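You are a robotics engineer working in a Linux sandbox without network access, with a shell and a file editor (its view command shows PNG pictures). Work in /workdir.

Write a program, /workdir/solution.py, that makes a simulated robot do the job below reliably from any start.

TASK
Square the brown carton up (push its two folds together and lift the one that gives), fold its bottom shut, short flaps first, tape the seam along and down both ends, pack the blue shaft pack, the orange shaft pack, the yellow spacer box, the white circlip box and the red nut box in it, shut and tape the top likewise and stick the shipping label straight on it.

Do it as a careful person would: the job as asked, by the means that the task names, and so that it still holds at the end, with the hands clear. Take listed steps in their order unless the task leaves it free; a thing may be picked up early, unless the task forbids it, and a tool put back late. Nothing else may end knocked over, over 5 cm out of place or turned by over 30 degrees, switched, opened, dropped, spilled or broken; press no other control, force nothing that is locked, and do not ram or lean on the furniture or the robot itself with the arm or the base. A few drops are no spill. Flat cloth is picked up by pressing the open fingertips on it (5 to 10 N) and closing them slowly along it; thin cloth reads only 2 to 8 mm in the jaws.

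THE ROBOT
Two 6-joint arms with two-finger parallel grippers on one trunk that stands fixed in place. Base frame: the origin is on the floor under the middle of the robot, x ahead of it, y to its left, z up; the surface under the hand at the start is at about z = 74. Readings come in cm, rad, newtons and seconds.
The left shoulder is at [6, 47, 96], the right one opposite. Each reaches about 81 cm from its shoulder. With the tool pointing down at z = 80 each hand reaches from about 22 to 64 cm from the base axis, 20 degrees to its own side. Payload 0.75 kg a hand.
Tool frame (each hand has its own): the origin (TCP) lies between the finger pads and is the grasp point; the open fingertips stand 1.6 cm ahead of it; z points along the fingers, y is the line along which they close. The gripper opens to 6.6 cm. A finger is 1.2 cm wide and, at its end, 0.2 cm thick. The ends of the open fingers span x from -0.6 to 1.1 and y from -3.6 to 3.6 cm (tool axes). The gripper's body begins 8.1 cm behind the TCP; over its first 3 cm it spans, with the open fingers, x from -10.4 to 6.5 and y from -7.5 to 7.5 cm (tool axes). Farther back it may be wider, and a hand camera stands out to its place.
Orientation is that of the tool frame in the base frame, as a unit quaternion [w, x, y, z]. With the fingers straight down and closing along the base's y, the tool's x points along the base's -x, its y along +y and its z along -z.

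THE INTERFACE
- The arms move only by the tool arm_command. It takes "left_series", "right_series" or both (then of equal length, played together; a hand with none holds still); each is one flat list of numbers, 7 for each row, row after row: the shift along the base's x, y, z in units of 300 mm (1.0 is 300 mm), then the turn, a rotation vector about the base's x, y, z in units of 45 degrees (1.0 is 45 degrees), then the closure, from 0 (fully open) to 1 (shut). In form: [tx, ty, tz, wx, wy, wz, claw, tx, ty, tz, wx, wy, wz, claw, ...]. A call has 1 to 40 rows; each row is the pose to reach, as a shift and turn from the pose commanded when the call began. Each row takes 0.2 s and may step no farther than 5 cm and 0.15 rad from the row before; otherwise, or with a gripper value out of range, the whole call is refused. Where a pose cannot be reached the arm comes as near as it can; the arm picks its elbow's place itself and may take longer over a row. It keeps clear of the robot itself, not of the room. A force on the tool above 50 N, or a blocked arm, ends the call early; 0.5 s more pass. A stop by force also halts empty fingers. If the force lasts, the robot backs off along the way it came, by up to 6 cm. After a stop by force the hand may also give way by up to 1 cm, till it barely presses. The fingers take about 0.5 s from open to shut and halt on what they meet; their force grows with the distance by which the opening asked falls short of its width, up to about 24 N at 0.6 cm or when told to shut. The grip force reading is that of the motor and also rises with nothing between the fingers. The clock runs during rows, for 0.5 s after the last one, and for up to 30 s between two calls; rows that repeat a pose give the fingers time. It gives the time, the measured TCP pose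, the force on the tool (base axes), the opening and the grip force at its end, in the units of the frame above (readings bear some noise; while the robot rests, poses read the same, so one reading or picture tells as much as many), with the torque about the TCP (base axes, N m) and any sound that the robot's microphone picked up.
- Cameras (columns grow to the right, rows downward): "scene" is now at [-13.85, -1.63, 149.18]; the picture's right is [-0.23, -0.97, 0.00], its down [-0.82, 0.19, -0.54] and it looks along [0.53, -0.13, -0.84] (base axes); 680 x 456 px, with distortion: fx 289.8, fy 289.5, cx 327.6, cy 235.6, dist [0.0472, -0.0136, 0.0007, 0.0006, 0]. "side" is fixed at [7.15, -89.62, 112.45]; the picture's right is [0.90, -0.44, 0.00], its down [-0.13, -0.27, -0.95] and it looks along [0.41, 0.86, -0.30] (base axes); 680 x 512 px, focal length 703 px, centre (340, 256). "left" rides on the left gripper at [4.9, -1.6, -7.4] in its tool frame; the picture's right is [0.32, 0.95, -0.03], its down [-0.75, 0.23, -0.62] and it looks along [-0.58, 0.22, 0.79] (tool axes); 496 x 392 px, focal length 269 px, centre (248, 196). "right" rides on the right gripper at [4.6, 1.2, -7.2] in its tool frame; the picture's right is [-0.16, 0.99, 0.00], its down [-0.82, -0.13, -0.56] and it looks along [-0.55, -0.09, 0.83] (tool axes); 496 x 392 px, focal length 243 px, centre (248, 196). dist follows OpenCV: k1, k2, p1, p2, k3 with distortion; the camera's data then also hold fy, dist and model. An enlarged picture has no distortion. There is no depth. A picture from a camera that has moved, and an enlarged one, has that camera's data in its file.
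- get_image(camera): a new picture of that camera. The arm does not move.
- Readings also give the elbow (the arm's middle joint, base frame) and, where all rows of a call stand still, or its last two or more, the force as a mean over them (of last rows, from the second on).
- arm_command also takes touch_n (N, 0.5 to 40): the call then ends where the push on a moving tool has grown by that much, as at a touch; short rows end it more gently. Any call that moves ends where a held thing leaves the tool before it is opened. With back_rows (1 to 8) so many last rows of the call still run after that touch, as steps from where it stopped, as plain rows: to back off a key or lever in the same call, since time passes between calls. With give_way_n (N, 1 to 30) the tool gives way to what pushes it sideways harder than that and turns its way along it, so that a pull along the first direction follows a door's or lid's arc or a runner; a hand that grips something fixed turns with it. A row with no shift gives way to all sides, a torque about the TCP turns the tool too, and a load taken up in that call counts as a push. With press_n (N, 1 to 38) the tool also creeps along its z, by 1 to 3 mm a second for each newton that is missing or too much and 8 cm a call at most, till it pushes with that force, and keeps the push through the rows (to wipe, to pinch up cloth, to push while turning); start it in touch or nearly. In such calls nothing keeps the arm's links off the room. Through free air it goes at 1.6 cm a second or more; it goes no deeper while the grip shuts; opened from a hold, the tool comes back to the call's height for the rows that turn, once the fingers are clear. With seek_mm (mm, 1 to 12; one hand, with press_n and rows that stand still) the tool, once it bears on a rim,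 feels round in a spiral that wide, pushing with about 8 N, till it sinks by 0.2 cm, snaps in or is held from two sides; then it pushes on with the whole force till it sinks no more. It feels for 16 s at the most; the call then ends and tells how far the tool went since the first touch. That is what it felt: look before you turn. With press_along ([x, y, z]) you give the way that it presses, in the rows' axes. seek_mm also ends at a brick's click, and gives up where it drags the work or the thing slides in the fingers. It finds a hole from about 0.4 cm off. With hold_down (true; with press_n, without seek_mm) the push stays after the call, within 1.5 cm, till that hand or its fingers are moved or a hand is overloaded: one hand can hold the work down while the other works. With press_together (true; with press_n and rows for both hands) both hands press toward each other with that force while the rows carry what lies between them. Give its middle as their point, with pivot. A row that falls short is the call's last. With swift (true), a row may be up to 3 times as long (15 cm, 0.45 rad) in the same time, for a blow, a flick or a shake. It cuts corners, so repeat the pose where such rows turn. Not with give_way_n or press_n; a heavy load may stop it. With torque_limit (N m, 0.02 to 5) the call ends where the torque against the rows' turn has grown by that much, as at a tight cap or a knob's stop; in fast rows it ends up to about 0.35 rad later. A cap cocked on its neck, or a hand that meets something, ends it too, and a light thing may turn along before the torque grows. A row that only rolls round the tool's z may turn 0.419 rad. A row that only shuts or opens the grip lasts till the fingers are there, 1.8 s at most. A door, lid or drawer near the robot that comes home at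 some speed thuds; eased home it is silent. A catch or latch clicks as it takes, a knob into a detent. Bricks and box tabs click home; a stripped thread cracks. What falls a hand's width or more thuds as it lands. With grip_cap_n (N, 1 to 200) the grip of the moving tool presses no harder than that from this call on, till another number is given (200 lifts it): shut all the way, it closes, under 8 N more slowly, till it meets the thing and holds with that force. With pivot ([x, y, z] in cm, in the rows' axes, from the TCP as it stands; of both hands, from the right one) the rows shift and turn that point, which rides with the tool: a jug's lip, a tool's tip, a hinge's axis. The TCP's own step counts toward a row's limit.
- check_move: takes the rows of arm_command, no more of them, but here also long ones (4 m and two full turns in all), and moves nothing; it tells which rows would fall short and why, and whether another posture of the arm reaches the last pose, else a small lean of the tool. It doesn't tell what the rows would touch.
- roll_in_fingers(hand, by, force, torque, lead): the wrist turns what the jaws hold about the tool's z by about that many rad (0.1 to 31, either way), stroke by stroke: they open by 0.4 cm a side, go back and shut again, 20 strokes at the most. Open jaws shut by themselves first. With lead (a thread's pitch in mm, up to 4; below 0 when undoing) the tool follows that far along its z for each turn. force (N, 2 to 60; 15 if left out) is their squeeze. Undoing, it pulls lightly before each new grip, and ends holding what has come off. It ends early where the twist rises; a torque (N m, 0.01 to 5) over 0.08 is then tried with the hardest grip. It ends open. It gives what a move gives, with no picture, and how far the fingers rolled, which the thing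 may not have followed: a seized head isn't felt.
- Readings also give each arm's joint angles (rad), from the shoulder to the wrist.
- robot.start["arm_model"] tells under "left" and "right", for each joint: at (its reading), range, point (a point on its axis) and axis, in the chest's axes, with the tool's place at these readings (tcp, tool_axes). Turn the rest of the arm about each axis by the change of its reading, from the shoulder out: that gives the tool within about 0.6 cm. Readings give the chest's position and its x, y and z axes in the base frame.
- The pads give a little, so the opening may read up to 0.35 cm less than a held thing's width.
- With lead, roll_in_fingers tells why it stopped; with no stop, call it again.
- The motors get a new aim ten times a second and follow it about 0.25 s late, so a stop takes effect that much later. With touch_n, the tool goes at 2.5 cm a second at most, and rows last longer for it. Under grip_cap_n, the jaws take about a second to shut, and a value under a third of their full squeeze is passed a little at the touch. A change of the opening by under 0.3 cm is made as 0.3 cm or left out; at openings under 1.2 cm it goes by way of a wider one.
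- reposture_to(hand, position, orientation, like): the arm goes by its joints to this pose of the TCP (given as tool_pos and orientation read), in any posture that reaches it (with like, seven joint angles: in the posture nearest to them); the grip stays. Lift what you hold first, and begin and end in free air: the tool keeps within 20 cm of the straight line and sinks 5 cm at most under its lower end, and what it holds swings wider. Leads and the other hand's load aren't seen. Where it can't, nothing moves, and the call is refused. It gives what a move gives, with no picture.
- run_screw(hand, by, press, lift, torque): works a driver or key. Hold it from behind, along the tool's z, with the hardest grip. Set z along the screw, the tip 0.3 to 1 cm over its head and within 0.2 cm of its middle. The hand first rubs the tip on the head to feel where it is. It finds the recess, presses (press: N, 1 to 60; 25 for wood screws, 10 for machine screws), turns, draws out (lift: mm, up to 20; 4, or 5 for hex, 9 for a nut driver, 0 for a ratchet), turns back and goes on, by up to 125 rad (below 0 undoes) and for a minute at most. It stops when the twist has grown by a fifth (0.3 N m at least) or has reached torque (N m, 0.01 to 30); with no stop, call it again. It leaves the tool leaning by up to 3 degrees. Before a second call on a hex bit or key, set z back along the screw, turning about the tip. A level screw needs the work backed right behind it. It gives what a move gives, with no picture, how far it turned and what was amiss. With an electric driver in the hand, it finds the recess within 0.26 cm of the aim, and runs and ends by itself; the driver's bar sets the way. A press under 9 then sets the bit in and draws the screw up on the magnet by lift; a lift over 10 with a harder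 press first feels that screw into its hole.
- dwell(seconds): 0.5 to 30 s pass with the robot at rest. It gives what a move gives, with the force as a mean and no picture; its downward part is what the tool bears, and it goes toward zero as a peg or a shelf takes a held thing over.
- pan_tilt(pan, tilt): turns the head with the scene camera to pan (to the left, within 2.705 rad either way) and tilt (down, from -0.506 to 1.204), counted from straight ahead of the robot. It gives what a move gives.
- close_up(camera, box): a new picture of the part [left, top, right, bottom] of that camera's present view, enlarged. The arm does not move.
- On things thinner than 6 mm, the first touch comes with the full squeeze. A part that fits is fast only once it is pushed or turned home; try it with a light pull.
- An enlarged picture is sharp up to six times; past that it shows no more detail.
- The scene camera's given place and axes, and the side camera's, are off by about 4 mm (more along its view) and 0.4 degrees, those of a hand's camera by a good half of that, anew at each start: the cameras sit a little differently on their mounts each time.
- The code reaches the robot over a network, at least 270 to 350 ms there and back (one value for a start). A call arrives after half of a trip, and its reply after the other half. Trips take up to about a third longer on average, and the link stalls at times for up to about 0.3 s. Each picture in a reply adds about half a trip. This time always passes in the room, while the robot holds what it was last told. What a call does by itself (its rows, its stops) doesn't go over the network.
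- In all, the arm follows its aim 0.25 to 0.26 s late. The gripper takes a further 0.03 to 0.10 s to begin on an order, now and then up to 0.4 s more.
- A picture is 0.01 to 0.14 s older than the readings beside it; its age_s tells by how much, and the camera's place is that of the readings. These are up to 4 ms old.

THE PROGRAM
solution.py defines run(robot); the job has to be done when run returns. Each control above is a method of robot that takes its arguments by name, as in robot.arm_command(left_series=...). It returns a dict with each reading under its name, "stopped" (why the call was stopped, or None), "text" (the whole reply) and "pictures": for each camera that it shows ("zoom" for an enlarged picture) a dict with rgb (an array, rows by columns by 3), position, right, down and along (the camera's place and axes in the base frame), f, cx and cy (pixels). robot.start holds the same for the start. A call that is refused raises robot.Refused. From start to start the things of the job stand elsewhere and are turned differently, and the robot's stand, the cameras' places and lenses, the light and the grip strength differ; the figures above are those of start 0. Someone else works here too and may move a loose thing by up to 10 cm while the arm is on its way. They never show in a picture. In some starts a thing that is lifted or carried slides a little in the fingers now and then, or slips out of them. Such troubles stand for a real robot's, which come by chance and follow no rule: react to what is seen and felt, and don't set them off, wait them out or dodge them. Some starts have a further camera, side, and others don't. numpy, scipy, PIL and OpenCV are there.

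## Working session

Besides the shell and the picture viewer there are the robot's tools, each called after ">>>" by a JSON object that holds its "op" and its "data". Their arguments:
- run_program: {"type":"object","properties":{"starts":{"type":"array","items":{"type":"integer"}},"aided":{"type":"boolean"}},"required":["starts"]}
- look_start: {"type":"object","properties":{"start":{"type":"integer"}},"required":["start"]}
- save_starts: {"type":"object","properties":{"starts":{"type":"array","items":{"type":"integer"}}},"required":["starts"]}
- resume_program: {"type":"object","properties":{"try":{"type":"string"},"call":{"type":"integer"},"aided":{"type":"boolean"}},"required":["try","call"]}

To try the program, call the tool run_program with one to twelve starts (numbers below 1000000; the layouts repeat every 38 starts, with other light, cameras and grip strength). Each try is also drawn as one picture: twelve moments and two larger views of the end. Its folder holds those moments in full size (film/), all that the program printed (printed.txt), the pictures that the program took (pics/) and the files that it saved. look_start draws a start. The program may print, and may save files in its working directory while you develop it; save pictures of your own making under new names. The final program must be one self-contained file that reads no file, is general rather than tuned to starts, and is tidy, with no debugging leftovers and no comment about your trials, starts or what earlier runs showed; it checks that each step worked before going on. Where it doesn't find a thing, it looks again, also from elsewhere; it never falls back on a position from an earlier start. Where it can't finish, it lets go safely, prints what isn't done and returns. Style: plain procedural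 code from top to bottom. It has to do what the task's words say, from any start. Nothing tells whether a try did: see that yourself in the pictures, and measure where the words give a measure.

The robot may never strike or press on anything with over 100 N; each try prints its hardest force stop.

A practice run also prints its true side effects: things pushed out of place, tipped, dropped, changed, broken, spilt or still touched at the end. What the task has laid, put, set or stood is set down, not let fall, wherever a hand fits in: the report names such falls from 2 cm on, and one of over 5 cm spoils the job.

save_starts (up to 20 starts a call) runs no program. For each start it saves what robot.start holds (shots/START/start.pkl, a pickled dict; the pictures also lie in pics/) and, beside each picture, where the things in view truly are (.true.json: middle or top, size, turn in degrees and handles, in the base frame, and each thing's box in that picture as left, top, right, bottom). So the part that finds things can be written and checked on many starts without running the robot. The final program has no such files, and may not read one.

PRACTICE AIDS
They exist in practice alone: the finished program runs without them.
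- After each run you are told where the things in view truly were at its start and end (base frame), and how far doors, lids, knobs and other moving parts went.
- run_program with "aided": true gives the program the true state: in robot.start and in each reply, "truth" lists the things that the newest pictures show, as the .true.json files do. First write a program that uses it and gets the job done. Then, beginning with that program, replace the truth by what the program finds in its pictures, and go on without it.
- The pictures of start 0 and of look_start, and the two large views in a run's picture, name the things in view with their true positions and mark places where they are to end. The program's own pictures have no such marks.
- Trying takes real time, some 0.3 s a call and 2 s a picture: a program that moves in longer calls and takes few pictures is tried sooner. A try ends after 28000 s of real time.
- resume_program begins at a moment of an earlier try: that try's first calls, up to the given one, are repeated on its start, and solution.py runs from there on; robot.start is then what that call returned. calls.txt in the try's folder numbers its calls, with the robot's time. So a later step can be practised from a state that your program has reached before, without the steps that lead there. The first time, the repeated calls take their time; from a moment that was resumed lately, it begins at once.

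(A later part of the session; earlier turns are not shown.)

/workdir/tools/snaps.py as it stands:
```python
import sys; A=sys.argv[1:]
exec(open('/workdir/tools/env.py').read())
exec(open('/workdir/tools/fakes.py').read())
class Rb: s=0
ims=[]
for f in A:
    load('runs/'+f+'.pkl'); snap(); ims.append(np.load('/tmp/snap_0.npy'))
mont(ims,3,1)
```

```bash
cd /workdir && cat prog/a_core.py
```

```text
"""Squares a carton up, shuts and tapes its bottom, packs it, shuts and tapes its top, and labels it.

Lengths are in cm, forces in newtons and angles in degrees, but joint angles in rad.
A hand's pose is (point between the fingertips, tool axes as columns, opening).
A carton's axes are u (along it, toward the right arm), w (across it, away from the robot) and Z.
"""
import contextlib
import functools
import heapq
import itertools
import re

import cv2
import numpy as np
from scipy.optimize import least_squares
from scipy.spatial import cKDTree
from scipy.spatial.transform import Rotation

X, Y, Z = np.eye(3)
FLAT = np.array([1.0, 1.0, 0.0])
CUBE = np.array(list(itertools.product((-1.0, 1.0), repeat=3)))
HANDS = ("left", "right")
OTHER = {"left": "right", "right": "left"}
SIDE = {"left": 1.0, "right": -1.0}

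link = {}     # the robot and its latest readings
arms = {}     # for each hand: where it was sent, how it is calibrated and what it holds
world = {}    # what has been found out about the workplace
things = {}   # where each thing was last seen, as a block: (middle, axes, half sizes)
solids = {}   # what the arms keep clear of: name -> list of blocks


class Trouble(Exception):
    """A step did not work out."""


# ------------------------------------------------------------------ geometry

def unit(v):
    return np.asarray(v, float) / np.linalg.norm(v, axis=-1, keepdims=True)


def length(v):
    return np.linalg.norm(v, axis=-1)


def cos_sin(angle):
    return np.cos(np.radians(angle)), np.sin(np.radians(angle))


def matrix_of(rotation_vector):
    return Rotation.from_rotvec(rotation_vector).as_matrix()


def vector_of(rotation_matrix):
    return Rotation.from_matrix(rotation_matrix).as_rotvec()


def turn(axis, angle):
    return matrix_of(unit(axis) * np.radians(angle))


def angle_between(a, b):
    """Angle in rad between two sets of axes."""
    return np.arccos(np.clip(((a * b).sum((-1, -2)) - 1) / 2, -1, 1))


def heading(yaw):
    return np.array([*cos_sin(yaw), 0.0])


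def yaw_of(direction):
    return np.degrees(np.arctan2(direction[1], direction[0]))


def corners_of(middle, axes, half):
    return middle + CUBE * half @ axes.T


def shift_between(block, other):
    """How far the corner of a block that moves most is from its place in the other."""
    return length(corners_of(*block) - corners_of(*other)).max()


def in_frame(frame, tip, fingers, opening):
    """A pose that is given in the own frame of a thing."""
    return frame[0] + frame[1] @ tip, frame[1] @ fingers, opening


def lean(toward, angle):
    """Straight down, swung toward a level direction."""
    c, s = cos_sin(angle)
    return s * unit(toward) - c * Z


def tool(z, x=None, y=None):
    """Tool axes with the fingers along z and with x or y as near as can be to the one given."""
    z = unit(z)
    x = unit(np.cross(y, z) if x is None else x - z * (z @ x))
    return np.column_stack([x, np.cross(z, x), z])


# ------------------------------------------------------------------ the arms' model

UPPER_ARM, FOREARM, ELBOW_KINK = 30.59, 30.0, 0.196
TCP_TO_TIP = np.array([0.25, 0.0, 1.6])
WRIST_TO_TIP = TCP_TO_TIP + 19.97 * Z
FULL_OPENING = 6.6
JOINT_LOW = np.array([-3.054, -1.815, 0.58, -3.054, -1.832, -3.054])
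JOINT_HIGH = np.array([3.054, 1.221, 3.0, 3.054, 2.199, 3.054])
JOINT_STIFFNESS = np.array([200.0, 250.0, 420.0, 110.0, 200.0, 20.0])
LOAD_FRICTION = np.array([0, 0.52, 0, 0, 0, 0])
AS_BUILT = np.zeros(11)   # a calibration: six joint offsets, the shoulder's shift and its tilt

# Balls (x, y, z from the fingertips, radius) that fill a finger and the rest of the hand.
FINGER_BALLS = np.array([[0, 0.2, -0.4, 0.45], [0, 0.6, -2.6, 1.0], [-0.2, 1.1, -5.2, 1.7], [-0.2, 1.2, -7.8, 2.2]])
HAND_BALLS = np.array([[x, y, -11.0, 1.35] for x in (-2.2, 1.8) for y in (-6.2, -4.1, -1.6, 1.6, 4.1, 6.2)] + [[-0.2, y, -11.0, 1.35] for y in (-6.2, 6.2)]
                      + [[4.6, -1.2, -9.6, 1.6], [4.6, 1.2, -9.6, 1.6], [-9.3, 0, -13.2, 3.0], [-4.5, 0, -15.5, 3.0],
                         [0, 0, -14.5, 3.3], [0, 0, -18.0, 3.3], [0, 0, -21.6, 3.5]])
FOREARM_BALLS = np.array([[0.22, 5.0], [0.45, 3.5], [0.65, 3.0], [0.82, 3.0], [1.0, 4.0]])   # share of the way to the elbow, radius


def shoulder(hand):
    return np.array([6.0, 47.0 * SIDE[hand], 96.0])


def joint_turn(axis, angles):
    i, j = (axis + 1) % 3, (axis + 2) % 3
    m = np.zeros(np.shape(angles) + (3, 3))
    m[..., axis, axis] = 1
    m[..., i, i] = m[..., j, j] = np.cos(angles)
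    m[..., j, i] = np.sin(angles)
    m[..., i, j] = -m[..., j, i]
    return m


def arm_points(hand, joints, calibration=None):
    """Fingertip point, tool axes, wrist and elbow for one posture or for rows of postures."""
    cal = arms[hand]["calibration"] if calibration is None else calibration
    q = np.moveaxis(joints + cal[:6], -1, 0)
    waist = matrix_of([cal[9], cal[10], 0]) @ joint_turn(2, -SIDE[hand] * q[0])
    elbow = shoulder(hand) + cal[6:9] + (waist @ joint_turn(1, q[1] + ELBOW_KINK))[..., 2] * UPPER_ARM
    forearm = waist @ joint_turn(1, q[1] + q[2])
    wrist = elbow + forearm[..., 2] * FOREARM
    axes = forearm @ joint_turn(2, -SIDE[hand] * q[3]) @ joint_turn(1, q[4]) @ joint_turn(2, -SIDE[hand] * q[5])
    return wrist + axes @ WRIST_TO_TIP, axes, wrist, elbow


def postures_for(hand, tips, axes):
    """Both wrist postures for each of n poses (n, 2, 6); too far a pose gives a straight elbow."""
    cal, sign = arms[hand]["calibration"], -SIDE[hand]
    base = matrix_of([cal[9], cal[10], 0])
    out = (tips - axes @ WRIST_TO_TIP - shoulder(hand) - cal[6:9]) @ base
    reach = np.clip(length(out), 1.0, UPPER_ARM + FOREARM - 1e-6)
    azimuth, slope = np.arctan2(out[:, 1], out[:, 0]), np.arctan2(length(out[:, :2]), out[:, 2])
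    upper = slope - np.arccos((UPPER_ARM ** 2 + reach ** 2 - FOREARM ** 2) / (2 * UPPER_ARM * reach)) - ELBOW_KINK
    fore = slope + np.arccos((FOREARM ** 2 + reach ** 2 - UPPER_ARM ** 2) / (2 * FOREARM * reach))
    m = np.swapaxes(base @ joint_turn(2, azimuth) @ joint_turn(1, fore), 1, 2) @ axes
    both = [[sign * azimuth, upper, fore - upper, sign * np.arctan2(flip * m[:, 1, 2], flip * m[:, 0, 2]),
             flip * np.arccos(np.clip(m[:, 2, 2], -1, 1)), sign * np.arctan2(flip * m[:, 2, 1], -flip * m[:, 2, 0])]
            for flip in (1, -1)]
    return (np.moveaxis(np.array(both), -1, 0) - cal[:6] + np.pi) % (2 * np.pi) - np.pi


def joint_margin(joints):
    return np.minimum(joints - JOINT_LOW, JOINT_HIGH - joints).min(-1)


def point_rates(hand, joints, offset):
    """A point that rides on the tool, and how far it goes per rad of each joint (n, 3, 6)."""
    tips, axes = arm_points(hand, joints[:, None] + 1e-5 * np.eye(7, 6))[:2]
    points = tips + axes @ offset
    return points[:, 6], np.swapaxes(points[:, :6] - points[:, 6:], 1, 2) / 1e-5


def arm_balls(hand, joints, opening, loaded=True):
    """Middles (n, k, 3) and radii (k) of balls that fill the hand, what it holds and the forearm."""
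    tips, axes, wrist, elbow = arm_points(hand, joints)
    balls = np.vstack([FINGER_BALLS, FINGER_BALLS * [1, -1, 1, 1], HAND_BALLS] + [arms[hand]["load"]] * loaded)
    spread = np.outer(np.r_[[0.5] * 4, [-0.5] * 4, np.zeros(len(balls) - 8)], Y)
    on_hand = tips[:, None] + (balls[:, :3] + np.reshape(opening, (-1, 1, 1)) * spread) @ np.swapaxes(axes, 1, 2)
    on_forearm = wrist[:, None] + FOREARM_BALLS[:, :1] * (elbow - wrist)[:, None]
    return np.concatenate([on_hand, on_forearm], 1), np.r_[balls[:, 3], FOREARM_BALLS[:, 1]]


def gap_to(points, blocks):
    """How far each point is from the nearest of the blocks; below zero inside."""
    if not blocks:
        return np.full(np.shape(points)[:-1], np.inf)
    middles, axes, halves = (np.array(part, float) for part in zip(*blocks))
    beyond = np.abs(np.swapaxes(axes, 1, 2) @ (np.reshape(points, (-1, 3)).T - middles[..., None])) - halves[..., None]
    return (np.sqrt((np.maximum(beyond, 0) ** 2).sum(1)) + np.minimum(beyond.max(1), 0)).min(0).reshape(np.shape(points)[:-1])


def all_but(*names):
    return [block for name in solids if name not in names for block in solids[name]]


def strength_to_spare(hand, tips, axes, weight):
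    """How many kg cm more the shoulder could raise."""
    tips = tips - shoulder(hand)
    wrist = tips - axes @ WRIST_TO_TIP
    elbow_out = length(wrist * FLAT) / 2 - wrist[..., 2] * np.sqrt(np.abs((UPPER_ARM / length(wrist)) ** 2 - 0.25))
    return arms[hand]["strength"] - 0.83 * elbow_out - length((0.89 * wrist + (0.36 + 0.136 * weight) * tips) * FLAT)


def clearance(hand, joints, opening, ignore=()):
    """For each posture, the least gap between the arm and the table, the robot and all solids."""
    points, radii = arm_balls(hand, joints, opening)
    x, y, z = np.moveaxis(points, -1, 0)
    platform = np.hypot(np.maximum(x - 18, 0), np.maximum(z - 83.5, 0))
    turrets = np.hypot(np.maximum(np.hypot(x - 6, np.abs(y) - 47) - 8.7, 0), np.maximum(z - 98, 0))
    gaps = [platform - 1.2, turrets - 1.2, gap_to(points, all_but(*ignore))]
    if "table" not in ignore:
        gaps.append(z - world["table"])
    if OTHER[hand] not in ignore:
        other = arms[OTHER[hand]]
        others, other_radii = arm_balls(OTHER[hand], other["joints"][None], other["opening"])
        squares = (points ** 2).sum(-1)[..., None] + (others[0] ** 2).sum(-1) - 2 * points @ others[0].T
        gaps.append((np.sqrt(np.abs(squares)) - other_radii).min(-1))
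    return (np.min(gaps, 0) - radii).min(-1)


def strength_along(hand, joints):
    """The least strength that the shoulder has to spare wherever it rises on a way. Its friction helps it to hold and to lower far more."""
    rising = joints[1:][np.diff(joints[:, 1]) < -0.002]
    return strength_to_spare(hand, *arm_points(hand, rising)[:2], arms[hand]["weight"]).min(initial=99)


# ------------------------------------------------------------------ talking to the robot

def ask(control, **arguments):
    try:
        reply = getattr(link["robot"], control)(**arguments)
    except link["robot"].Refused as refusal:
        note("REFUSED", control, str(refusal))  # dev
        raise Trouble(str(refusal)) from refusal
    dev_reply(control, reply)  # dev
    if "left_tool_pos" in reply:
        link["readings"] = {key: value for key, value in reply.items() if key.startswith(HANDS)}
    return reply


def reading(hand, name):
    return np.array(link["readings"][f"{hand}_{name}"], float)


def joints_now(hand):
    return np.delete(reading(hand, "joint angles"), 2)


def pose_now(hand):
    return arm_points(hand, joints_now(hand))[:2]


def pose_sent(hand):
    return (*arm_points(hand, arms[hand]["joints"])[:2], arms[hand]["opening"])


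def as_command(hand, joints):
    """The TCP pose that the robot has to be told in order to aim its motors at these joint angles."""
    tips, axes = arm_points(hand, joints, AS_BUILT)[:2]
    return tips - axes @ TCP_TO_TIP, axes


def joint_lag(hand, joints, way):
    """How far weight and friction leave each joint from its aim, by the way (-1 to 1) that it last turned."""
    levers = -point_rates(hand, np.atleast_2d(joints), -15 * Z)[1][:, 2].reshape(joints.shape)
    falling = [3.5, 4.2, 11.6, 5.7, 6.4, 3.3] + levers * [0, 0.86, 0.12, 1.3, 0.6, 0]
    rising = [-3.9, -9.3, -7.7, -4.4, -4.6, -4.3] + levers * [0, 0.27, 0.13, 1.2, 0.5, 0]
    return (falling * (1 - way) + rising * (1 + way)) / 2000


def restate_command(hand):
    """Makes the commanded pose known exactly, as it is not after a stop, and tells whether that worked."""
    arm = arms[hand]
    aim = arm["joints"] - joint_lag(hand, arm["joints"], arm["way"])
    point, axes = as_command(hand, aim)
    try:
        reply = ask("reposture_to", hand=hand, position=point.tolist(), like=np.insert(aim, 2, 0).tolist(),
                    orientation=np.roll(Rotation.from_matrix(axes).as_quat(), 1).tolist())
    except Trouble:
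        return False
    arm.update(aim=aim, exact=True)
    if reply["stopped"]:
        for each in HANDS:
            take_stock(each)
    return arm["exact"]


def take_stock(hand):
    """After a stop both arms are told to stay where they are."""
    joints, way = joints_now(hand), np.zeros(6)
    arms[hand].update(joints=joints, way=way, push=np.zeros(3), exact=False, aim=joints - joint_lag(hand, joints, way))


def between(rows, places):
    """Rows read off at fractional row numbers."""
    low = np.minimum(places.astype(int), len(rows) - 2)
    share = (places - low).reshape((-1,) + (1,) * (rows.ndim - 1))
    return rows[low] * (1 - share) + rows[low + 1] * share


def split_steps(sizes):
    """Fractional row numbers that cut each step into as many parts as its size asks for."""
    return np.concatenate([[0.0]] + [k + np.arange(1, n + 1) / n for k, n in enumerate(sizes.astype(int) + 1)])


def keep_point_straight(hand, joints, places):
    """In-between postures whose first three joints keep the hand's working point on its straight line."""
    offset = arms[hand]["working point"]
    wanted = between(point_rates(hand, joints, offset)[0], places)
    joints = between(joints, places)
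    for _ in range(5):
        points, rates = point_rates(hand, joints, offset)
        rates_t = np.swapaxes(rates[..., :3], 1, 2)
        joints[:, :3] += np.linalg.solve(rates_t @ rates[..., :3] + np.eye(3), rates_t @ (wanted - points)[..., None])[..., 0]
    return joints


def motor_rows(hand, joints, openings, push):
    """Rows of: motor aims, joints, ways of turning, push and opening."""
    arm = arms[hand]
    ways = [arm["way"]]
    for change in np.diff(joints, axis=0):
        ways.append(np.clip(ways[-1] + change / 0.003, -1, 1))
    pushes = np.linspace(arm["push"], arm["push"] if push is None else push, len(joints))
    torques = arm["weight"] * point_rates(hand, joints, arm["weight point"])[1][:, 2] * (1 - LOAD_FRICTION * ways)
    torques += np.einsum("ni,nij->nj", pushes, point_rates(hand, joints, arm["working point"])[1])
    bend = torques / 100 / JOINT_STIFFNESS
    return np.column_stack([joints - joint_lag(hand, joints, np.array(ways)) + bend, joints, ways, pushes, openings])


def as_series(hand, rows):
    """Motor rows as the robot wants them: shifts and turns from the present command, and closures."""
    (point, start), (points, axes) = as_command(hand, arms[hand]["aim"]), as_command(hand, rows[:, :6])
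    return np.column_stack([(points - point) / 30, vector_of(axes @ start.T) / (np.pi / 4), np.clip(1 - rows[:, 21] / FULL_OPENING, 0, 1)])


def follow(paths, push=None, **options):
    """Takes the arms along {hand: (rows of joints, openings)}, which begin where they stand.

    push is {hand: force}: what the hand is to exert by the end, and from then on.
    """
    places = split_steps(np.max([np.abs(np.diff(joints, axis=0)).max(1) for joints, _ in paths.values()], 0) / 0.13)
    rows = {hand: motor_rows(hand, keep_point_straight(hand, joints, places), between(openings, places), (push or {}).get(hand))
            for hand, (joints, openings) in paths.items()}
    sizes = []
    for hand in paths:
        rows[hand][0, :6] = arms[hand]["aim"]
        points, axes = as_command(hand, rows[hand][:, :6])
        sizes += [length(np.diff(points, axis=0)) / 4.6, angle_between(axes[1:], axes[:-1]) / 0.14]
    places = split_steps(np.max(sizes, 0))[1:]
    rows = {hand: between(rows[hand], places) for hand in paths}
    done = 0
    while done < len(places):
        tables = {hand: as_series(hand, rows[hand][done:done + 40]) for hand in paths}
        within_half_turn = np.all([length(table[:, 3:6]) < 3.7 for table in tables.values()], 0)
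        count = int(np.append(within_half_turn, False).argmin())
        reply = ask("arm_command", **{f"{hand}_series": tables[hand][:count].ravel().tolist() for hand in paths}, **options)
        stop = reply["stopped"] or " ".join(re.findall(r"\w+ hand out of reach.*", reply["text"]))
        nearest = sum(np.abs(rows[hand][done:done + count, 6:12] - joints_now(hand)).sum(1) for hand in paths).argmin()
        count = min([count] + [max(int(row), nearest + 1) for row in re.findall(r"in row (\d+)", stop)])
        done += count
        for hand in paths:
            row = rows[hand][done - 1]
            arms[hand].update(aim=row[:6], joints=row[6:12], way=row[12:18], push=row[18:21], opening=row[21])
            dev_moved(hand, row, stop, options)  # dev
        if stop:
            return go_on_after(stop, {hand: rows[hand][done - 1:] for hand in paths}, options)
    for hand in paths:
        note_wrist_posture(hand)


def note_wrist_posture(hand):
    """A wrist may come out of its stretched posture on the other side than planned."""
    arm, astray = arms[hand], (joints_now(hand) - arms[hand]["joints"]) * [0, 0, 0, 1, 0, 1]
    if abs(astray[3]) > np.pi / 2:
        note("FLIPPED", hand)  # dev
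        arm.update({key: arm[key] * [1, 1, 1, 1, -1, 1] + np.pi * np.sign(astray) for key in ("joints", "aim")})


def go_on_after(stop, rows, options):
    """Takes up the remaining rows after a harmless stop: a wrist hangs in its stretched posture, or a flap has left the fingers.

    After any other, only a hand that had no part in it takes up its push again.
    """
    named, sent = [hand for hand in HANDS if f"{hand} hand" in stop], {hand: dict(arms[hand]) for hand in HANDS}
    if "out of reach" in stop:
        failed = reset = [hand for hand in named if abs(joints_now(hand)[4]) > 0.15 or not restate_command(hand)]
    else:
        failed, reset = [hand for hand in named if "left the tool" not in stop or arms[hand]["holds"]], HANDS
    for hand in reset:
        take_stock(hand)
    if resumed := [hand for hand in reset if not failed or hand not in (*rows, *failed)]:
        follow({hand: (np.array([arms[hand]["joints"], sent[hand]["joints"]]), np.full(2, sent[hand]["opening"])) for hand in resumed},
               {hand: sent[hand]["push"] for hand in resumed})
    if failed:
        raise Trouble(stop)
    if paths := {hand: (rest[:, 6:12], rest[:, 21]) for hand, rest in rows.items() if len(rest) > 1}:
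        follow(paths, {hand: rest[-1, 18:21] for hand, rest in rows.items()}, **options)


# ------------------------------------------------------------------ moving

def waypoints(routes, step=2.0, swing=7.0):
    """Cuts {hand: poses} into equally many short steps: {hand: (points, axes, openings)}."""
    counts = [max(max(length(poses[k + 1][0] - poses[k][0]) / step, np.degrees(angle_between(poses[k + 1][1], poses[k][1])) / swing)
                  for poses in routes.values()) for k in range(len(next(iter(routes.values()))) - 1)]
    places = split_steps(np.array(counts) * 0.999)
    low = np.minimum(places.astype(int), len(counts) - 1)
    cut = {}
    for hand, poses in routes.items():
        points, axes, openings = (np.array(part, float) for part in zip(*poses))
        turns = vector_of(axes[1:] @ np.swapaxes(axes[:-1], 1, 2))
        cut[hand] = (between(points, places), matrix_of(turns[low] * (places - low)[:, None]) @ axes[low], between(openings, places))
    return cut


def joint_path(hand, points, axes, start=None, slack=6.0):
    """The smoothest rows of joints through the waypoints, or None.

    The wrist may change over to its other posture where that turns the tool off its course by less than slack.
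    """
    options = postures_for(hand, points, axes)
    margins = joint_margin(options)
    unfit = np.where(margins < 0.015, np.inf, np.maximum(0.15 - margins, 0))
    if np.isinf(unfit[1:].min(1)).any():
        return None
    before, after = options[:-1, :, None], options[1:, None]
    halfway = arm_points(hand, (before + after) / 2)[1]
    off = np.degrees(angle_between(halfway, axes[:-1, None, None]) + angle_between(halfway, axes[1:, None, None])
                     - angle_between(axes[:-1], axes[1:])[:, None, None]) / 2
    steps = np.where(off > slack, np.inf, np.abs(after - before).sum(-1) + 0.2 * off)
    if start is None:
        total = unfit[0] + 0.2 * np.abs(options[0] - arms[hand]["joints"]).sum(-1)
    else:
        total = np.where(np.arange(2) == np.abs(options[0] - start).sum(-1).argmin(), 0.0, np.inf)
    came_from = []
    for k in range(len(steps)):
        sums = total[:, None] + steps[k]
        came_from.append(sums.argmin(0))
        total = sums.min(0) + unfit[k + 1]
    if np.isinf(total.min()):
        return None
    choices = [total.argmin()]
    for origin in came_from[::-1]:
        choices.append(origin[choices[-1]])
    joints = options[np.arange(len(options)), choices[::-1]]
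    if start is not None:
        joints[0] = start
    return joints


def room_along(hand, poses, ignore=(), slack=6.0):
    """The least gap that the arm would have, to things or to its joints' ends, on straight lines through the poses; -99 if it cannot follow them."""
    points, axes, openings = waypoints({hand: poses + poses[-1:]}, 3.0, 10.0)[hand]
    joints = joint_path(hand, points, axes, slack=slack)
    return -99.0 if joints is None else np.minimum(clearance(hand, joints, openings, ignore), 12 * joint_margin(joints) - 0.5).min()


def most_room(hand, options, route, ignore=(), enough=1.5):
    """The first of the options whose route(*option) leaves the arm enough room, or else the one that leaves most: (room, option)."""
    rooms = []
    for option in options:
        rooms.append((room_along(hand, route(*option), ignore), option))
        if rooms[-1][0] >= enough:
            break
    return max(rooms, key=lambda pair: pair[0])


def roomiest(hand, options, route, ignore=()):
    room, option = most_room(hand, options, route, ignore)
    note("roomiest", hand, room, option)  # dev
    if room < -1:
        raise Trouble(f"the {hand} hand has no room")
    return option


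def eased_path(hand, points, axes, start, slack):
    """Rows of joints through the waypoints. Where the arm does not quite reach, the tool leans or rolls by a few degrees."""
    across = unit(np.cross(points - shoulder(hand), Z))
    eased = np.array([matrix_of(np.radians(angle) * axis) @ axes
                      for angle in sorted(np.arange(-8, 8.1, 0.5), key=abs) for axis in (across, axes[..., 2])])
    margins = np.array([joint_margin(postures_for(hand, points, each)) for each in eased])
    for leeway, postures in itertools.product((slack, 2.5 * slack), ([0, 1], [0], [1])):
        least = np.argmax(margins[..., postures].max(-1) > 0.02, 0)
        joints = joint_path(hand, points, eased[least, np.arange(len(points))], start, leeway)
        if joints is not None:
            if leeway > slack or least[1:].any(): note("EASED", hand, leeway, postures, least.max() / 8)  # dev
            return joints
    dev_unreachable(hand, (points, axes))  # dev
    raise Trouble(f"the {hand} arm does not reach")


def move(step=2.0, swing=7.0, hold=0, slack=6.0, push=None, options=None, **goals):
    """Straight moves of one hand or both through lists of poses, step cm and swing degrees to a row at most."""
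    routes = {hand: [pose_sent(hand)] + poses for hand, poses in goals.items()}
    longest = max(map(len, routes.values())) + hold
    cut = waypoints({hand: poses + poses[-1:] * (longest - len(poses)) for hand, poses in routes.items()}, step, swing)
    paths = {hand: (eased_path(hand, points, axes, arms[hand]["joints"], slack), openings) for hand, (points, axes, openings) in cut.items()}
    follow(paths, push, **(options or {}))


def shifted(hand, shift, opening=None):
    """The pose that a hand was sent to, shifted."""
    point, axes, present = pose_sent(hand)
    return point + shift, axes, present if opening is None else opening


def withdraw(hand, far):
    """Moves a hand up and out, by the way that leaves it most room."""
    back = -pose_sent(hand)[1][:, 2]
    ways = [unit(way) for way in (back + Z, Z, back + 0.2 * Z, Z + 0.5 * X, Z + unit(shoulder(hand) - pose_sent(hand)[0]))]
    way = max(ways, key=lambda way: sum(min(room_along(hand, [shifted(hand, gone * way)]), gone / 2) for gone in np.linspace(1, far, 4)))
    move(step=1, **{hand: [shifted(hand, far * way)]})


def set_jaws(opening, hands, squeeze=200):
    rows = 5 if squeeze < 24 else 3
    move(hold=rows, options={"grip_cap_n": squeeze}, **{hand: [shifted(hand, 0, opening)] for hand in hands})


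def exert(**pushes):
    """Lets hands that touch something push on it with these forces."""
    move(hold=4, push=pushes, **{hand: [pose_sent(hand)] for hand in pushes})


def joint_line(corners, step):
    corners = np.array(corners)
    return between(corners, split_steps(np.abs(np.diff(corners, axis=0) * [1.5, 1.5, 1.2, 1, 1, 1]).max(1) / step))


def raised(hand, joints, up, back):
    """A posture with the wrist higher and nearer to the shoulder, and the hand turned much as before."""
    tip, axes, wrist, _ = arm_points(hand, joints)
    options = postures_for(hand, (tip + up * Z - back * unit((wrist - shoulder(hand)) * FLAT))[None], axes[None])[0]
    return np.clip(options[np.abs(options - joints).sum(1).argmin()], JOINT_LOW + 0.05, JOINT_HIGH - 0.05)


def free_way(hand, goal, opening):
    """Rows of joints through free air to a posture, by way of one or two higher ones where something is in between."""
    start, chance = arms[hand]["joints"], np.random.default_rng(0)
    ends, candidates = clearance(hand, np.array([start, goal]), opening), [[start, goal]]
    for size in np.linspace(6, 30, 150):
        first, second = (raised(hand, end, *chance.uniform([0, -0.3], 1) * size) for end in (start, goal))
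        middle = raised(hand, start + (goal - start) * chance.uniform(0, 1, 6), *chance.uniform([0, -0.5], 1) * size)
        candidates += [[start, middle, goal], [start, first, second, goal], [start, first, middle, second, goal]]
    candidates.sort(key=lambda corners: np.abs(np.diff(corners, axis=0)).max(1).sum())

    def keeps_clear(joints):
        gone = np.r_[0, np.cumsum(np.abs(np.diff(joints, axis=0)).max(1))]
        near_ends = np.minimum(ends[0] + 4 * gone, ends[1] + 4 * (gone[-1] - gone))
        return (clearance(hand, joints, opening) >= np.minimum(wanted, near_ends - dip)).all()

    for wanted, dip, strength in ((2.4, 0.2, 0), (1.2, 0.2, -3), (0.6, 0.9, -5.4)):
        for corners in candidates:
            joints = joint_line(corners, 0.12)
            if keeps_clear(joints) and keeps_clear(joint_line(corners, 0.025)) and (not arms[hand]["weight"] or strength_along(hand, joints) > strength):
                gaps, strides = clearance(hand, joints, opening), length(np.diff(arm_points(hand, joints)[0], axis=0))
                return between(joints, split_steps(strides / np.maximum(np.minimum(gaps[:-1], gaps[1:]) / 2, 1.5)))
    note("no way", hand, start, goal, ends)  # dev
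    raise Trouble(f"the {hand} arm finds no free way")


def travel_to_posture(hand, goal, opening):
    """Goes through free air to a posture; once more if the wrist has ended the other way round."""
    arm = arms[hand]
    for _ in range(3):
        if np.allclose(arm["joints"], goal, atol=1e-3) and np.isclose(arm["opening"], opening):
            return
        if not arm["exact"] and clearance(hand, arm["joints"][None], arm["opening"])[0] > 2.5:
            restate_command(hand)
        joints = free_way(hand, goal, max(opening, arm["opening"]))
        follow({hand: (joints, np.interp(np.arange(len(joints)), [0, min(4, len(joints) - 1)], [arm["opening"], opening]))})
        if not arm["exact"] or np.abs(joints_now(hand) - arm["joints"]).max() > (0.5 if arm["weight"] else 0.07):
            restate_command(hand)


def travel(hand, poses, slack=6.0):
    """Goes through free air to the first pose, in a posture from which the others can be followed."""
    points, axes, _ = waypoints({hand: poses + poses[-1:]}, 3.0, 10.0)[hand]
    travel_to_posture(hand, eased_path(hand, points, axes, None, slack)[0], poses[0][2])


def park(hand):
    """Takes an arm out of the scene camera's view of the table."""
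    travel_to_posture(hand, np.array([-0.25, -0.5, 1.75, 0.0, 1.3, 0.0]), arms[hand]["opening"])


def let_go_of_load(hand):
    arms[hand].update({"holds": None, "load": np.zeros((0, 4)), "working point": np.zeros(3), "weight point": np.zeros(3), "weight": 0.0})


def wake_up(robot):
    for table in (link, arms, world, things, solids):
        table.clear()
    link.update(robot=robot, readings={key: value for key, value in robot.start.items() if key.startswith(HANDS)})
    world.update({"table": 74.0, "table felt": False, "camera": np.zeros(6), "casts": {}, "packed": {}, "corner angle": 2.0,
                  "upper flaps": OPEN, "lower flaps": OPEN})
    for hand in HANDS:
        arms[hand] = {"calibration": AS_BUILT, "opening": FULL_OPENING, "strength": 126.0}
        let_go_of_load(hand)
        take_stock(hand)
        restate_command(hand)
    for hand in HANDS:
        park(hand)
```

```bash
cd /workdir && cat prog/i_take.py prog/n_run.py; awk '$1>=440 && $1<=520' runs/109_start17/log.txt | cut -c1-220 | head -40
```

```text
# ------------------------------------------------------------------ taking things and setting them down

GUN_GRIP, GUN_ROLLER, GUN_HANDLE = np.array([-3.3, -1.7, -1.4]), np.array([14.5, -5.15, 0.0]), 2.4
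GUN_SLANT = 38   # leaning so, the fingers lie along enough of the handle to hold it against the roller's push
GUN_SLANTS, GUN_SWIVELS = range(GUN_SLANT, -15, -6), (0, 7, -7)
WEIGHTS = {**dict.fromkeys(PACKS, 5.5), **dict.fromkeys(BOXES, 1.5), GUN: 3.5, LABEL: 0.0}
SQUEEZES = {**dict.fromkeys(PACKS, 20), **dict.fromkeys(BOXES, 7), GUN: 200}


def check_unmoved(hand, name):
    """Looks at a thing from the hand that is about to take it."""
    if not (confirmed(name, look(hand)) or confirmed(name, look_closely(corners_of(*things[name]), 5))):
        raise Trouble(f"the {name} was moved")


def come_around(hand, name, route):
    """Takes a hand through the first two poses of route() to a thing, and watches on the way that this stays where it is."""
    travel(hand, route())
    for last in (False, True):
        check_unmoved(hand, name)
        move(**{hand: route()[1:2]})
        as_seen = things[name]
        if last or confirmed(name, look(hand)):
            return note_place(name, as_seen)
        note("NEAR", name)  # dev
        move(**{hand: route()[:1]})


def gripped(hand, name):
    width = GUN_HANDLE if name == GUN else 2 * things[name][2][1]
    return -1.0 < reading(hand, "width") - width < 1.4


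def balls_of(blocks):
    """Rows of x, y, z and radius of balls that fill the blocks."""
    return np.array([[*(middle + way * axes[:, 0]), length(half[1:])] for middle, axes, half in blocks
                     for way in np.linspace(-1, 1, int(half[0] / half[1]) + 1) * (half[0] - half[1])])


def note_grip(hand, name, frame):
    """Notes that a hand holds a thing whose middle and axes are now as the frame gives them."""
    (tip, fingers), (middle, axes) = pose_now(hand), frame[:2]
    balls = balls_of(gun_blocks(middle, axes) if name == GUN else [(middle, axes, things[name][2])])
    balls[:, :3] = (balls[:, :3] - tip) @ fingers
    arms[hand].update({"holds": name, "grip": ((tip - middle) @ axes, axes.T @ fingers), "load": balls, "weight": WEIGHTS[name],
                       "weight point": (middle - tip) @ fingers, "working point": (middle + axes @ GUN_ROLLER * (name == GUN) - tip) @ fingers})
    solids.pop(name, None)


def close_on(hand, name):
    """Shuts the jaws on a thing, which squares itself up between them."""
    if pose_now(hand)[0][2] > pose_sent(hand)[0][2] + 0.8:
        raise Trouble(f"the fingers do not get round the {name}")
    set_jaws(0, [hand], SQUEEZES[name])
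    show("grip " + name, [hand])  # dev
    if not gripped(hand, name):
        raise Trouble(f"the {name} is not in the jaws")
    (tip, fingers), (middle, axes, _) = pose_now(hand), things[name]
    squared = matrix_of(np.cross(axes[:, 1], fingers[:, 1]) * np.sign(axes[:, 1] @ fingers[:, 1])) @ axes
    offset = (tip - middle) @ axes * [1, 0, 1] + GUN_GRIP * Y * (name == GUN)
    note_grip(hand, name, (tip - squared @ offset, squared))
    things[name], arms[hand]["first grip"] = lying_under(name, carried_frame(hand)), arms[hand]["grip"]


def grasp(hand, name, route):
    """Grips a thing. route() gives the poses that lead to the grip, from where the thing was last seen."""
    come_around(hand, name, lambda: route() + [(route()[-1][0] + 5 * Z, *route()[-1][1:])])
    move(step=0.7, hold=1, **{hand: route()[2:]})
    close_on(hand, name)


def take(hand, name, route):
    """Grips a thing and lifts it."""
    grasp(hand, name, route)
    move(step=0.5, hold=2, **{hand: [shifted(hand, 2 * Z)]})
    show("trial", [hand]); note("strength", strength_to_spare(hand, *pose_now(hand), WEIGHTS[name]), arms[hand]["strength"])  # dev
    if pose_now(hand)[0][2] < pose_sent(hand)[0][2] - 1.2:
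        arms[hand]["strength"] -= 6 + min(strength_to_spare(hand, *pose_now(hand), WEIGHTS[name]), 6)
        move(step=0.5, **{hand: [shifted(hand, -2 * Z)]})
        raise Trouble(f"the {name} is too heavy at this reach")
    move(step=0.8, **{hand: [shifted(hand, (8 if name == GUN else 3) * Z)]})
    show("lifted", [hand])  # dev
    if not gripped(hand, name):
        raise Trouble(f"the {name} has slipped out")


def holding_at(hand, frame):
    """The pose that brings what a hand holds to this middle and these axes."""
    return in_frame(frame, *arms[hand]["grip"], arms[hand]["opening"])


def carried_frame(hand):
    (tip, fingers), (offset, grip) = pose_now(hand), arms[hand]["grip"]
    return tip - fingers @ grip.T @ offset, fingers @ grip.T


def lying_under(name, frame):
    """A thing as it would lie on the table right under this middle and these axes."""
    return frame[0] * FLAT + things[name][0][2] * Z, turn(Z, yaw_of(frame[1][:, 0])), things[name][2]


def see_in_hand(hand):
    """Corrects the noted grip by a picture, since a thing may slide or swing between the pads."""
    name, (middle, axes), grip = arms[hand]["holds"], carried_frame(hand), arms[hand]["grip"][0]
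    if not gripped(hand, name):
        raise Trouble(f"the {name} has slipped out")

    def block(numbers):
        turned = axes @ matrix_of(np.radians(numbers[3:]))
        return middle + axes @ (grip + numbers[:3]) - turned @ grip, turned, things[name][2]

    def shape(numbers):
        return looks_of(name, block(numbers))[0]

    guesses = [np.array([0, 0, 0, 0, swing, 0]) for swing in (0, 6, -6, 12, -12, 18, -18, 25, -25, 33, -33)]
    view = look_closely(np.vstack(shape(guesses[0])), 5)
    hidden = hidden_part(view, as_parts(solids[CARTON]) if middle[2] < things[CARTON][0][2] + 5 else ())
    numbers, agreement, seen = best_fit(view, name.split()[0], hidden, shape, guesses, [0.5, 0.1, 0.4, 2, 8, 4 if name == GUN else 0.5])
    dev_view("held", view, parts=shape(numbers)); note("in hand", name, numbers, agreement, seen, dev_off(name, block(numbers)))  # dev
    if agreement > 0.65 and seen > 0.25:
        note_grip(hand, name, block(numbers))


def put_down(hand, block):
    """Sets what a hand holds on the table, to lie like this block. The table rights a gun that has tilted in the jaws."""
    if arms[hand]["holds"] == GUN:
        arms[hand]["grip"] = arms[hand]["first grip"]
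    route = [holding_at(hand, (block[0] + up * Z, block[1])) for up in (10 if arms[hand]["holds"] == GUN else 5, 3, 0)]
    travel(hand, route)
    move(step=1, **{hand: route[1:2]})
    move(step=0.5, hold=1, **{hand: route[2:]})
    leave(hand, block)


def leave(hand, block):
    note_place(arms[hand]["holds"], block)
    release(hand, FULL_OPENING)
    withdraw(hand, 7)


def release(hand, opening):
    let_go_of_load(hand)
    move(hold=1, **{hand: [pose_sent(hand)]})
    set_jaws(opening, [hand])
# ------------------------------------------------------------------ the job

def back_away(hand):
    """Draws a hand back from what it is near, as far as that goes on a straight line."""
    with contextlib.suppress(Trouble):
        for _ in range(4):
            if clearance(hand, arms[hand]["joints"][None], arms[hand]["opening"])[0] < 2.5:
                withdraw(hand, 5)


def free_hand(hand):
    """Puts back what a hand still holds, lets go of the rest and parks the arm."""
    name = arms[hand]["holds"]
    if name and gripped(hand, name) and carried_frame(hand)[0][2] > things[name][0][2] + 1:
        back_away(hand)
        put_down(hand, things[name])
    else:
        if name:
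            note_place(name, lying_under(name, carried_frame(hand)))
        release(hand, min(float(reading(hand, "width")) + 2.5, FULL_OPENING))
    back_away(hand)
    park(hand)


def free_hands():
    """Brings both hands clear after a step has gone wrong."""
    for action in [lambda: exert(left=0 * Z, right=0 * Z)] + [functools.partial(free_hand, hand) for hand in HANDS[::-1] * 2]:
        try:
            action()
        except Trouble as trouble:
            note("RECOVERY", str(trouble))  # dev
            print(f"While clearing the hands: {trouble}.")


def run(robot):
    wake_up(robot)
    steps = [("finding the things", survey),
             ("making room", make_room),
             ("squaring the carton up", square_up),
             ("standing it on its top", stand_up),
             ("laying the tape gun ready", lambda: slide_gun([GUN_SLANT])),
             ("bringing the carton to the taping place", lambda: carry_by_flaps(world["taping place"])),
             ("shutting and taping its bottom", seal),
             ("bringing it to the packing place", lambda: carry_by_ends(world["packing place"])),
             ("turning it over", lambda: carry_by_ends(world["packing place"], 1)),
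             ("spreading its flaps", splay_flaps),
             *[(f"packing the {name}", functools.partial(pack, name)) for name in PACKS + BOXES],
             ("bringing it back to the taping place", lambda: carry_by_flaps(world["taping place"])),
             ("shutting and taping its top", seal),
             ("putting the tape gun back", put_gun_back),
             ("sticking the label on", stick_label)]
    failures = 0
    steps = dev_steps(steps)  # dev
    while steps and failures < 5:
        try:
            steps[0][1]()
            steps, failures = steps[1:], 0
            DEV["left"] = len(steps); ckpt(steps[0][0] if steps else "DONE")  # dev
        except Trouble as trouble:
            dev_trouble(trouble)  # dev
            print(f"Trouble in {steps[0][0]}: {trouble}.")
            failures += 1
            free_hands()
    if steps:
        print("Not done: " + ", ".join(title for title, _ in steps) + ".")
440 spotted blue shaft pack right 1.00 0.67 [ 56.98 -26.58  76.  ] -36.30 err [-0.13  0.16 -0.37] 0.70
440 plan blue shaft pack (right (0 8 13) (0 -2.50 -4.50) 8)
443 spotted blue shaft pack right 1.00 0.77 [ 56.95 -26.59  76.  ] -35.90 err [-0.16  0.15 -0.37] 1.10
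445 spotted blue shaft pack right 1.00 0.70 [ 56.95 -26.57  76.  ] -35.90 err [-0.16  0.16 -0.37] 1.10
447 grip blue shaft pack r p [ 57.39 -26.2   75.55] dp [0.22 0.3  0.03] dR [ 0.1 -0.3  0.6] F [-6.7 -2.7  2.9] w 3.27
448 trial r p [ 57.46 -26.19  77.9 ] dp [0.29 0.31 0.38] dR [ 0.2 -0.7  0.4] F [  4.7   0.9 -11.4] w 3.21
448 strength 0.42 126.00
449 lifted r p [ 57.21 -26.3   80.72] dp [0.04 0.2  0.2 ] dR [ 0.1 -0.4  0.5] F [  0.4   0.  -10.6] w 3.21
451 in hand blue shaft pack [ 0.04 -0.13 -0.03  4.85 -0.93 -0.37] 0.99 0.89 (off [-0.01 -0.15 -0.19])
452 carton fit [ 36.16  -0.37 -90.54  87.82 -15.   -15.35  -7.84 -15.4 ] 0.89 0.80
452  carton (44.00 -0.80 80.30) -91.00 90  {backT:-9.7 backwall:87.8 frontT:-9.6 leftT:-15.4 leftwall:92.2 rightT:-15.5 rightwall:92.2}
454 down r p [33.17 -0.17 77.18] dp [-0.24  0.08  0.01] dR [0.  0.  0.1] F [1.7 1.1 0.5] w 3.21
455 inside ((blue [-0.01 -2.65 -2.33] -92.00 0))
459 inside ((blue [ 0.19 -2.75 -3.03] -92.00 0))
460 CKPT packing the orange shaft pack t 1087.70 cpu 70.46
461 carton fit [ 36.07  -0.38 -90.6   87.94 -15.   -15.23  -7.53 -15.17] 0.87 0.87
461  carton (43.90 -0.80 80.30) -91.00 90  {}
462 spotted orange shaft pack scene 1.00 0.62 [62.04 11.05 76.  ] -83.90 err [-0.37 -0.02 -0.17] 0.10
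462 search 141 1
463 spotted yellow spacer box scene 1.00 1.00 [28.04 32.02 76.48] -89.00 err [-0.17  0.06 -0.19] 0.00
464 spotted white circlip box scene 1.00 1.00 [37.93 31.91 76.49] -166.40 err [-0.18  0.04 -0.18] -0.40
465 spotted red nut box scene 1.00 1.00 [27.92 22.93 76.49] -89.70 err [-0.09  0.07 -0.18] 0.30
465 search 141 1
465 draw orange shaft pack left -10.82 RRRppppLpppLpLpLpLpL (180 12 -34)
467 spotted orange shaft pack left 1.00 0.76 [62.09 11.08 76.  ] -83.80 err [-0.32  0.02 -0.17] 0.20
469 spotted orange shaft pack left 1.00 0.76 [62.02 11.09 76.  ] -84.10 err [-0.39  0.02 -0.17] -0.10
471 end grip l p [61.55 21.83 76.27] dp [ 0.38 -0.15  0.27] dR [ 0.2 -0.5 -0.6] F [-7.1  4.4  5.2] w 3.69
475 drawn l p [55.07 50.89 77.31] dp [-0.   -0.11  0.08] dR [-0.  -0.1  0.1] F [ 9.8 -0.2 -7.9] w 3.15
477 ! (heard: thud, thud)
478 expected [60.32 41.45 76.  ] -59.78
479 not confirmed orange shaft pack left [0. 0. 0. 0.] 0.12 0.09
481 not spotted orange shaft pack scene
481 not confirmed orange shaft pack scene [0. 0. 0. 0.] 0.00 0.00
483 not spotted orange shaft pack left
490 not spotted orange shaft pack scene
491 not spotted orange shaft pack scene
492 not spotted orange shaft pack scene
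493 not spotted orange shaft pack scene
495 not spotted orange shaft pack left
497 not spotted orange shaft pack left
```

```bash
cd /workdir && ls runs/109_start17 | head -40; ls runs/109_start17/pics | awk -F_ '$1>=461 && $1<=484' ; python3 tools/snaps.py 109_start17/state_460
```

```text
calls.txt
film
film.png
joints.txt
log.txt
pics
printed.txt
solution.py
state_139.pkl
state_174.pkl
state_229.pkl
state_241.pkl
state_255.pkl
state_267.pkl
state_284.pkl
state_385.pkl
state_398.pkl
state_414.pkl
state_423.pkl
state_460.pkl
state_520.pkl
state_571.pkl
state_621.pkl
state_672.pkl
state_723.pkl
state_733.pkl
view_0010_spot_browncarton.pkl
view_0011_spot_whitelabel.pkl
view_0012_spot_redgun.pkl
view_0013_spot_bluepack.pkl
view_0014_spot_orangepack.pkl
view_0015_spot_yellowbox.pkl
view_0016_spot_redbox.pkl
view_0017_spot_whitebox.pkl
view_0022_tipsleft.pkl
view_0026_tipsleft.pkl
view_0030_tipsleft.pkl
view_0034_tipsleft.pkl
view_0038_tipsleft.pkl
view_0042_tipsleft.pkl
461_zoom.json
461_zoom.png
462_zoom.json
462_zoom.png
465_zoom.json
465_zoom.png
470_zoom.json
470_zoom.png
471_zoom.json
471_zoom.png
472_zoom.json
472_zoom.png
473_zoom.json
473_zoom.png
474_zoom.json
474_zoom.png
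475_zoom.json
475_zoom.png
478_right.json
478_right.png
480_right.json
480_right.png
```

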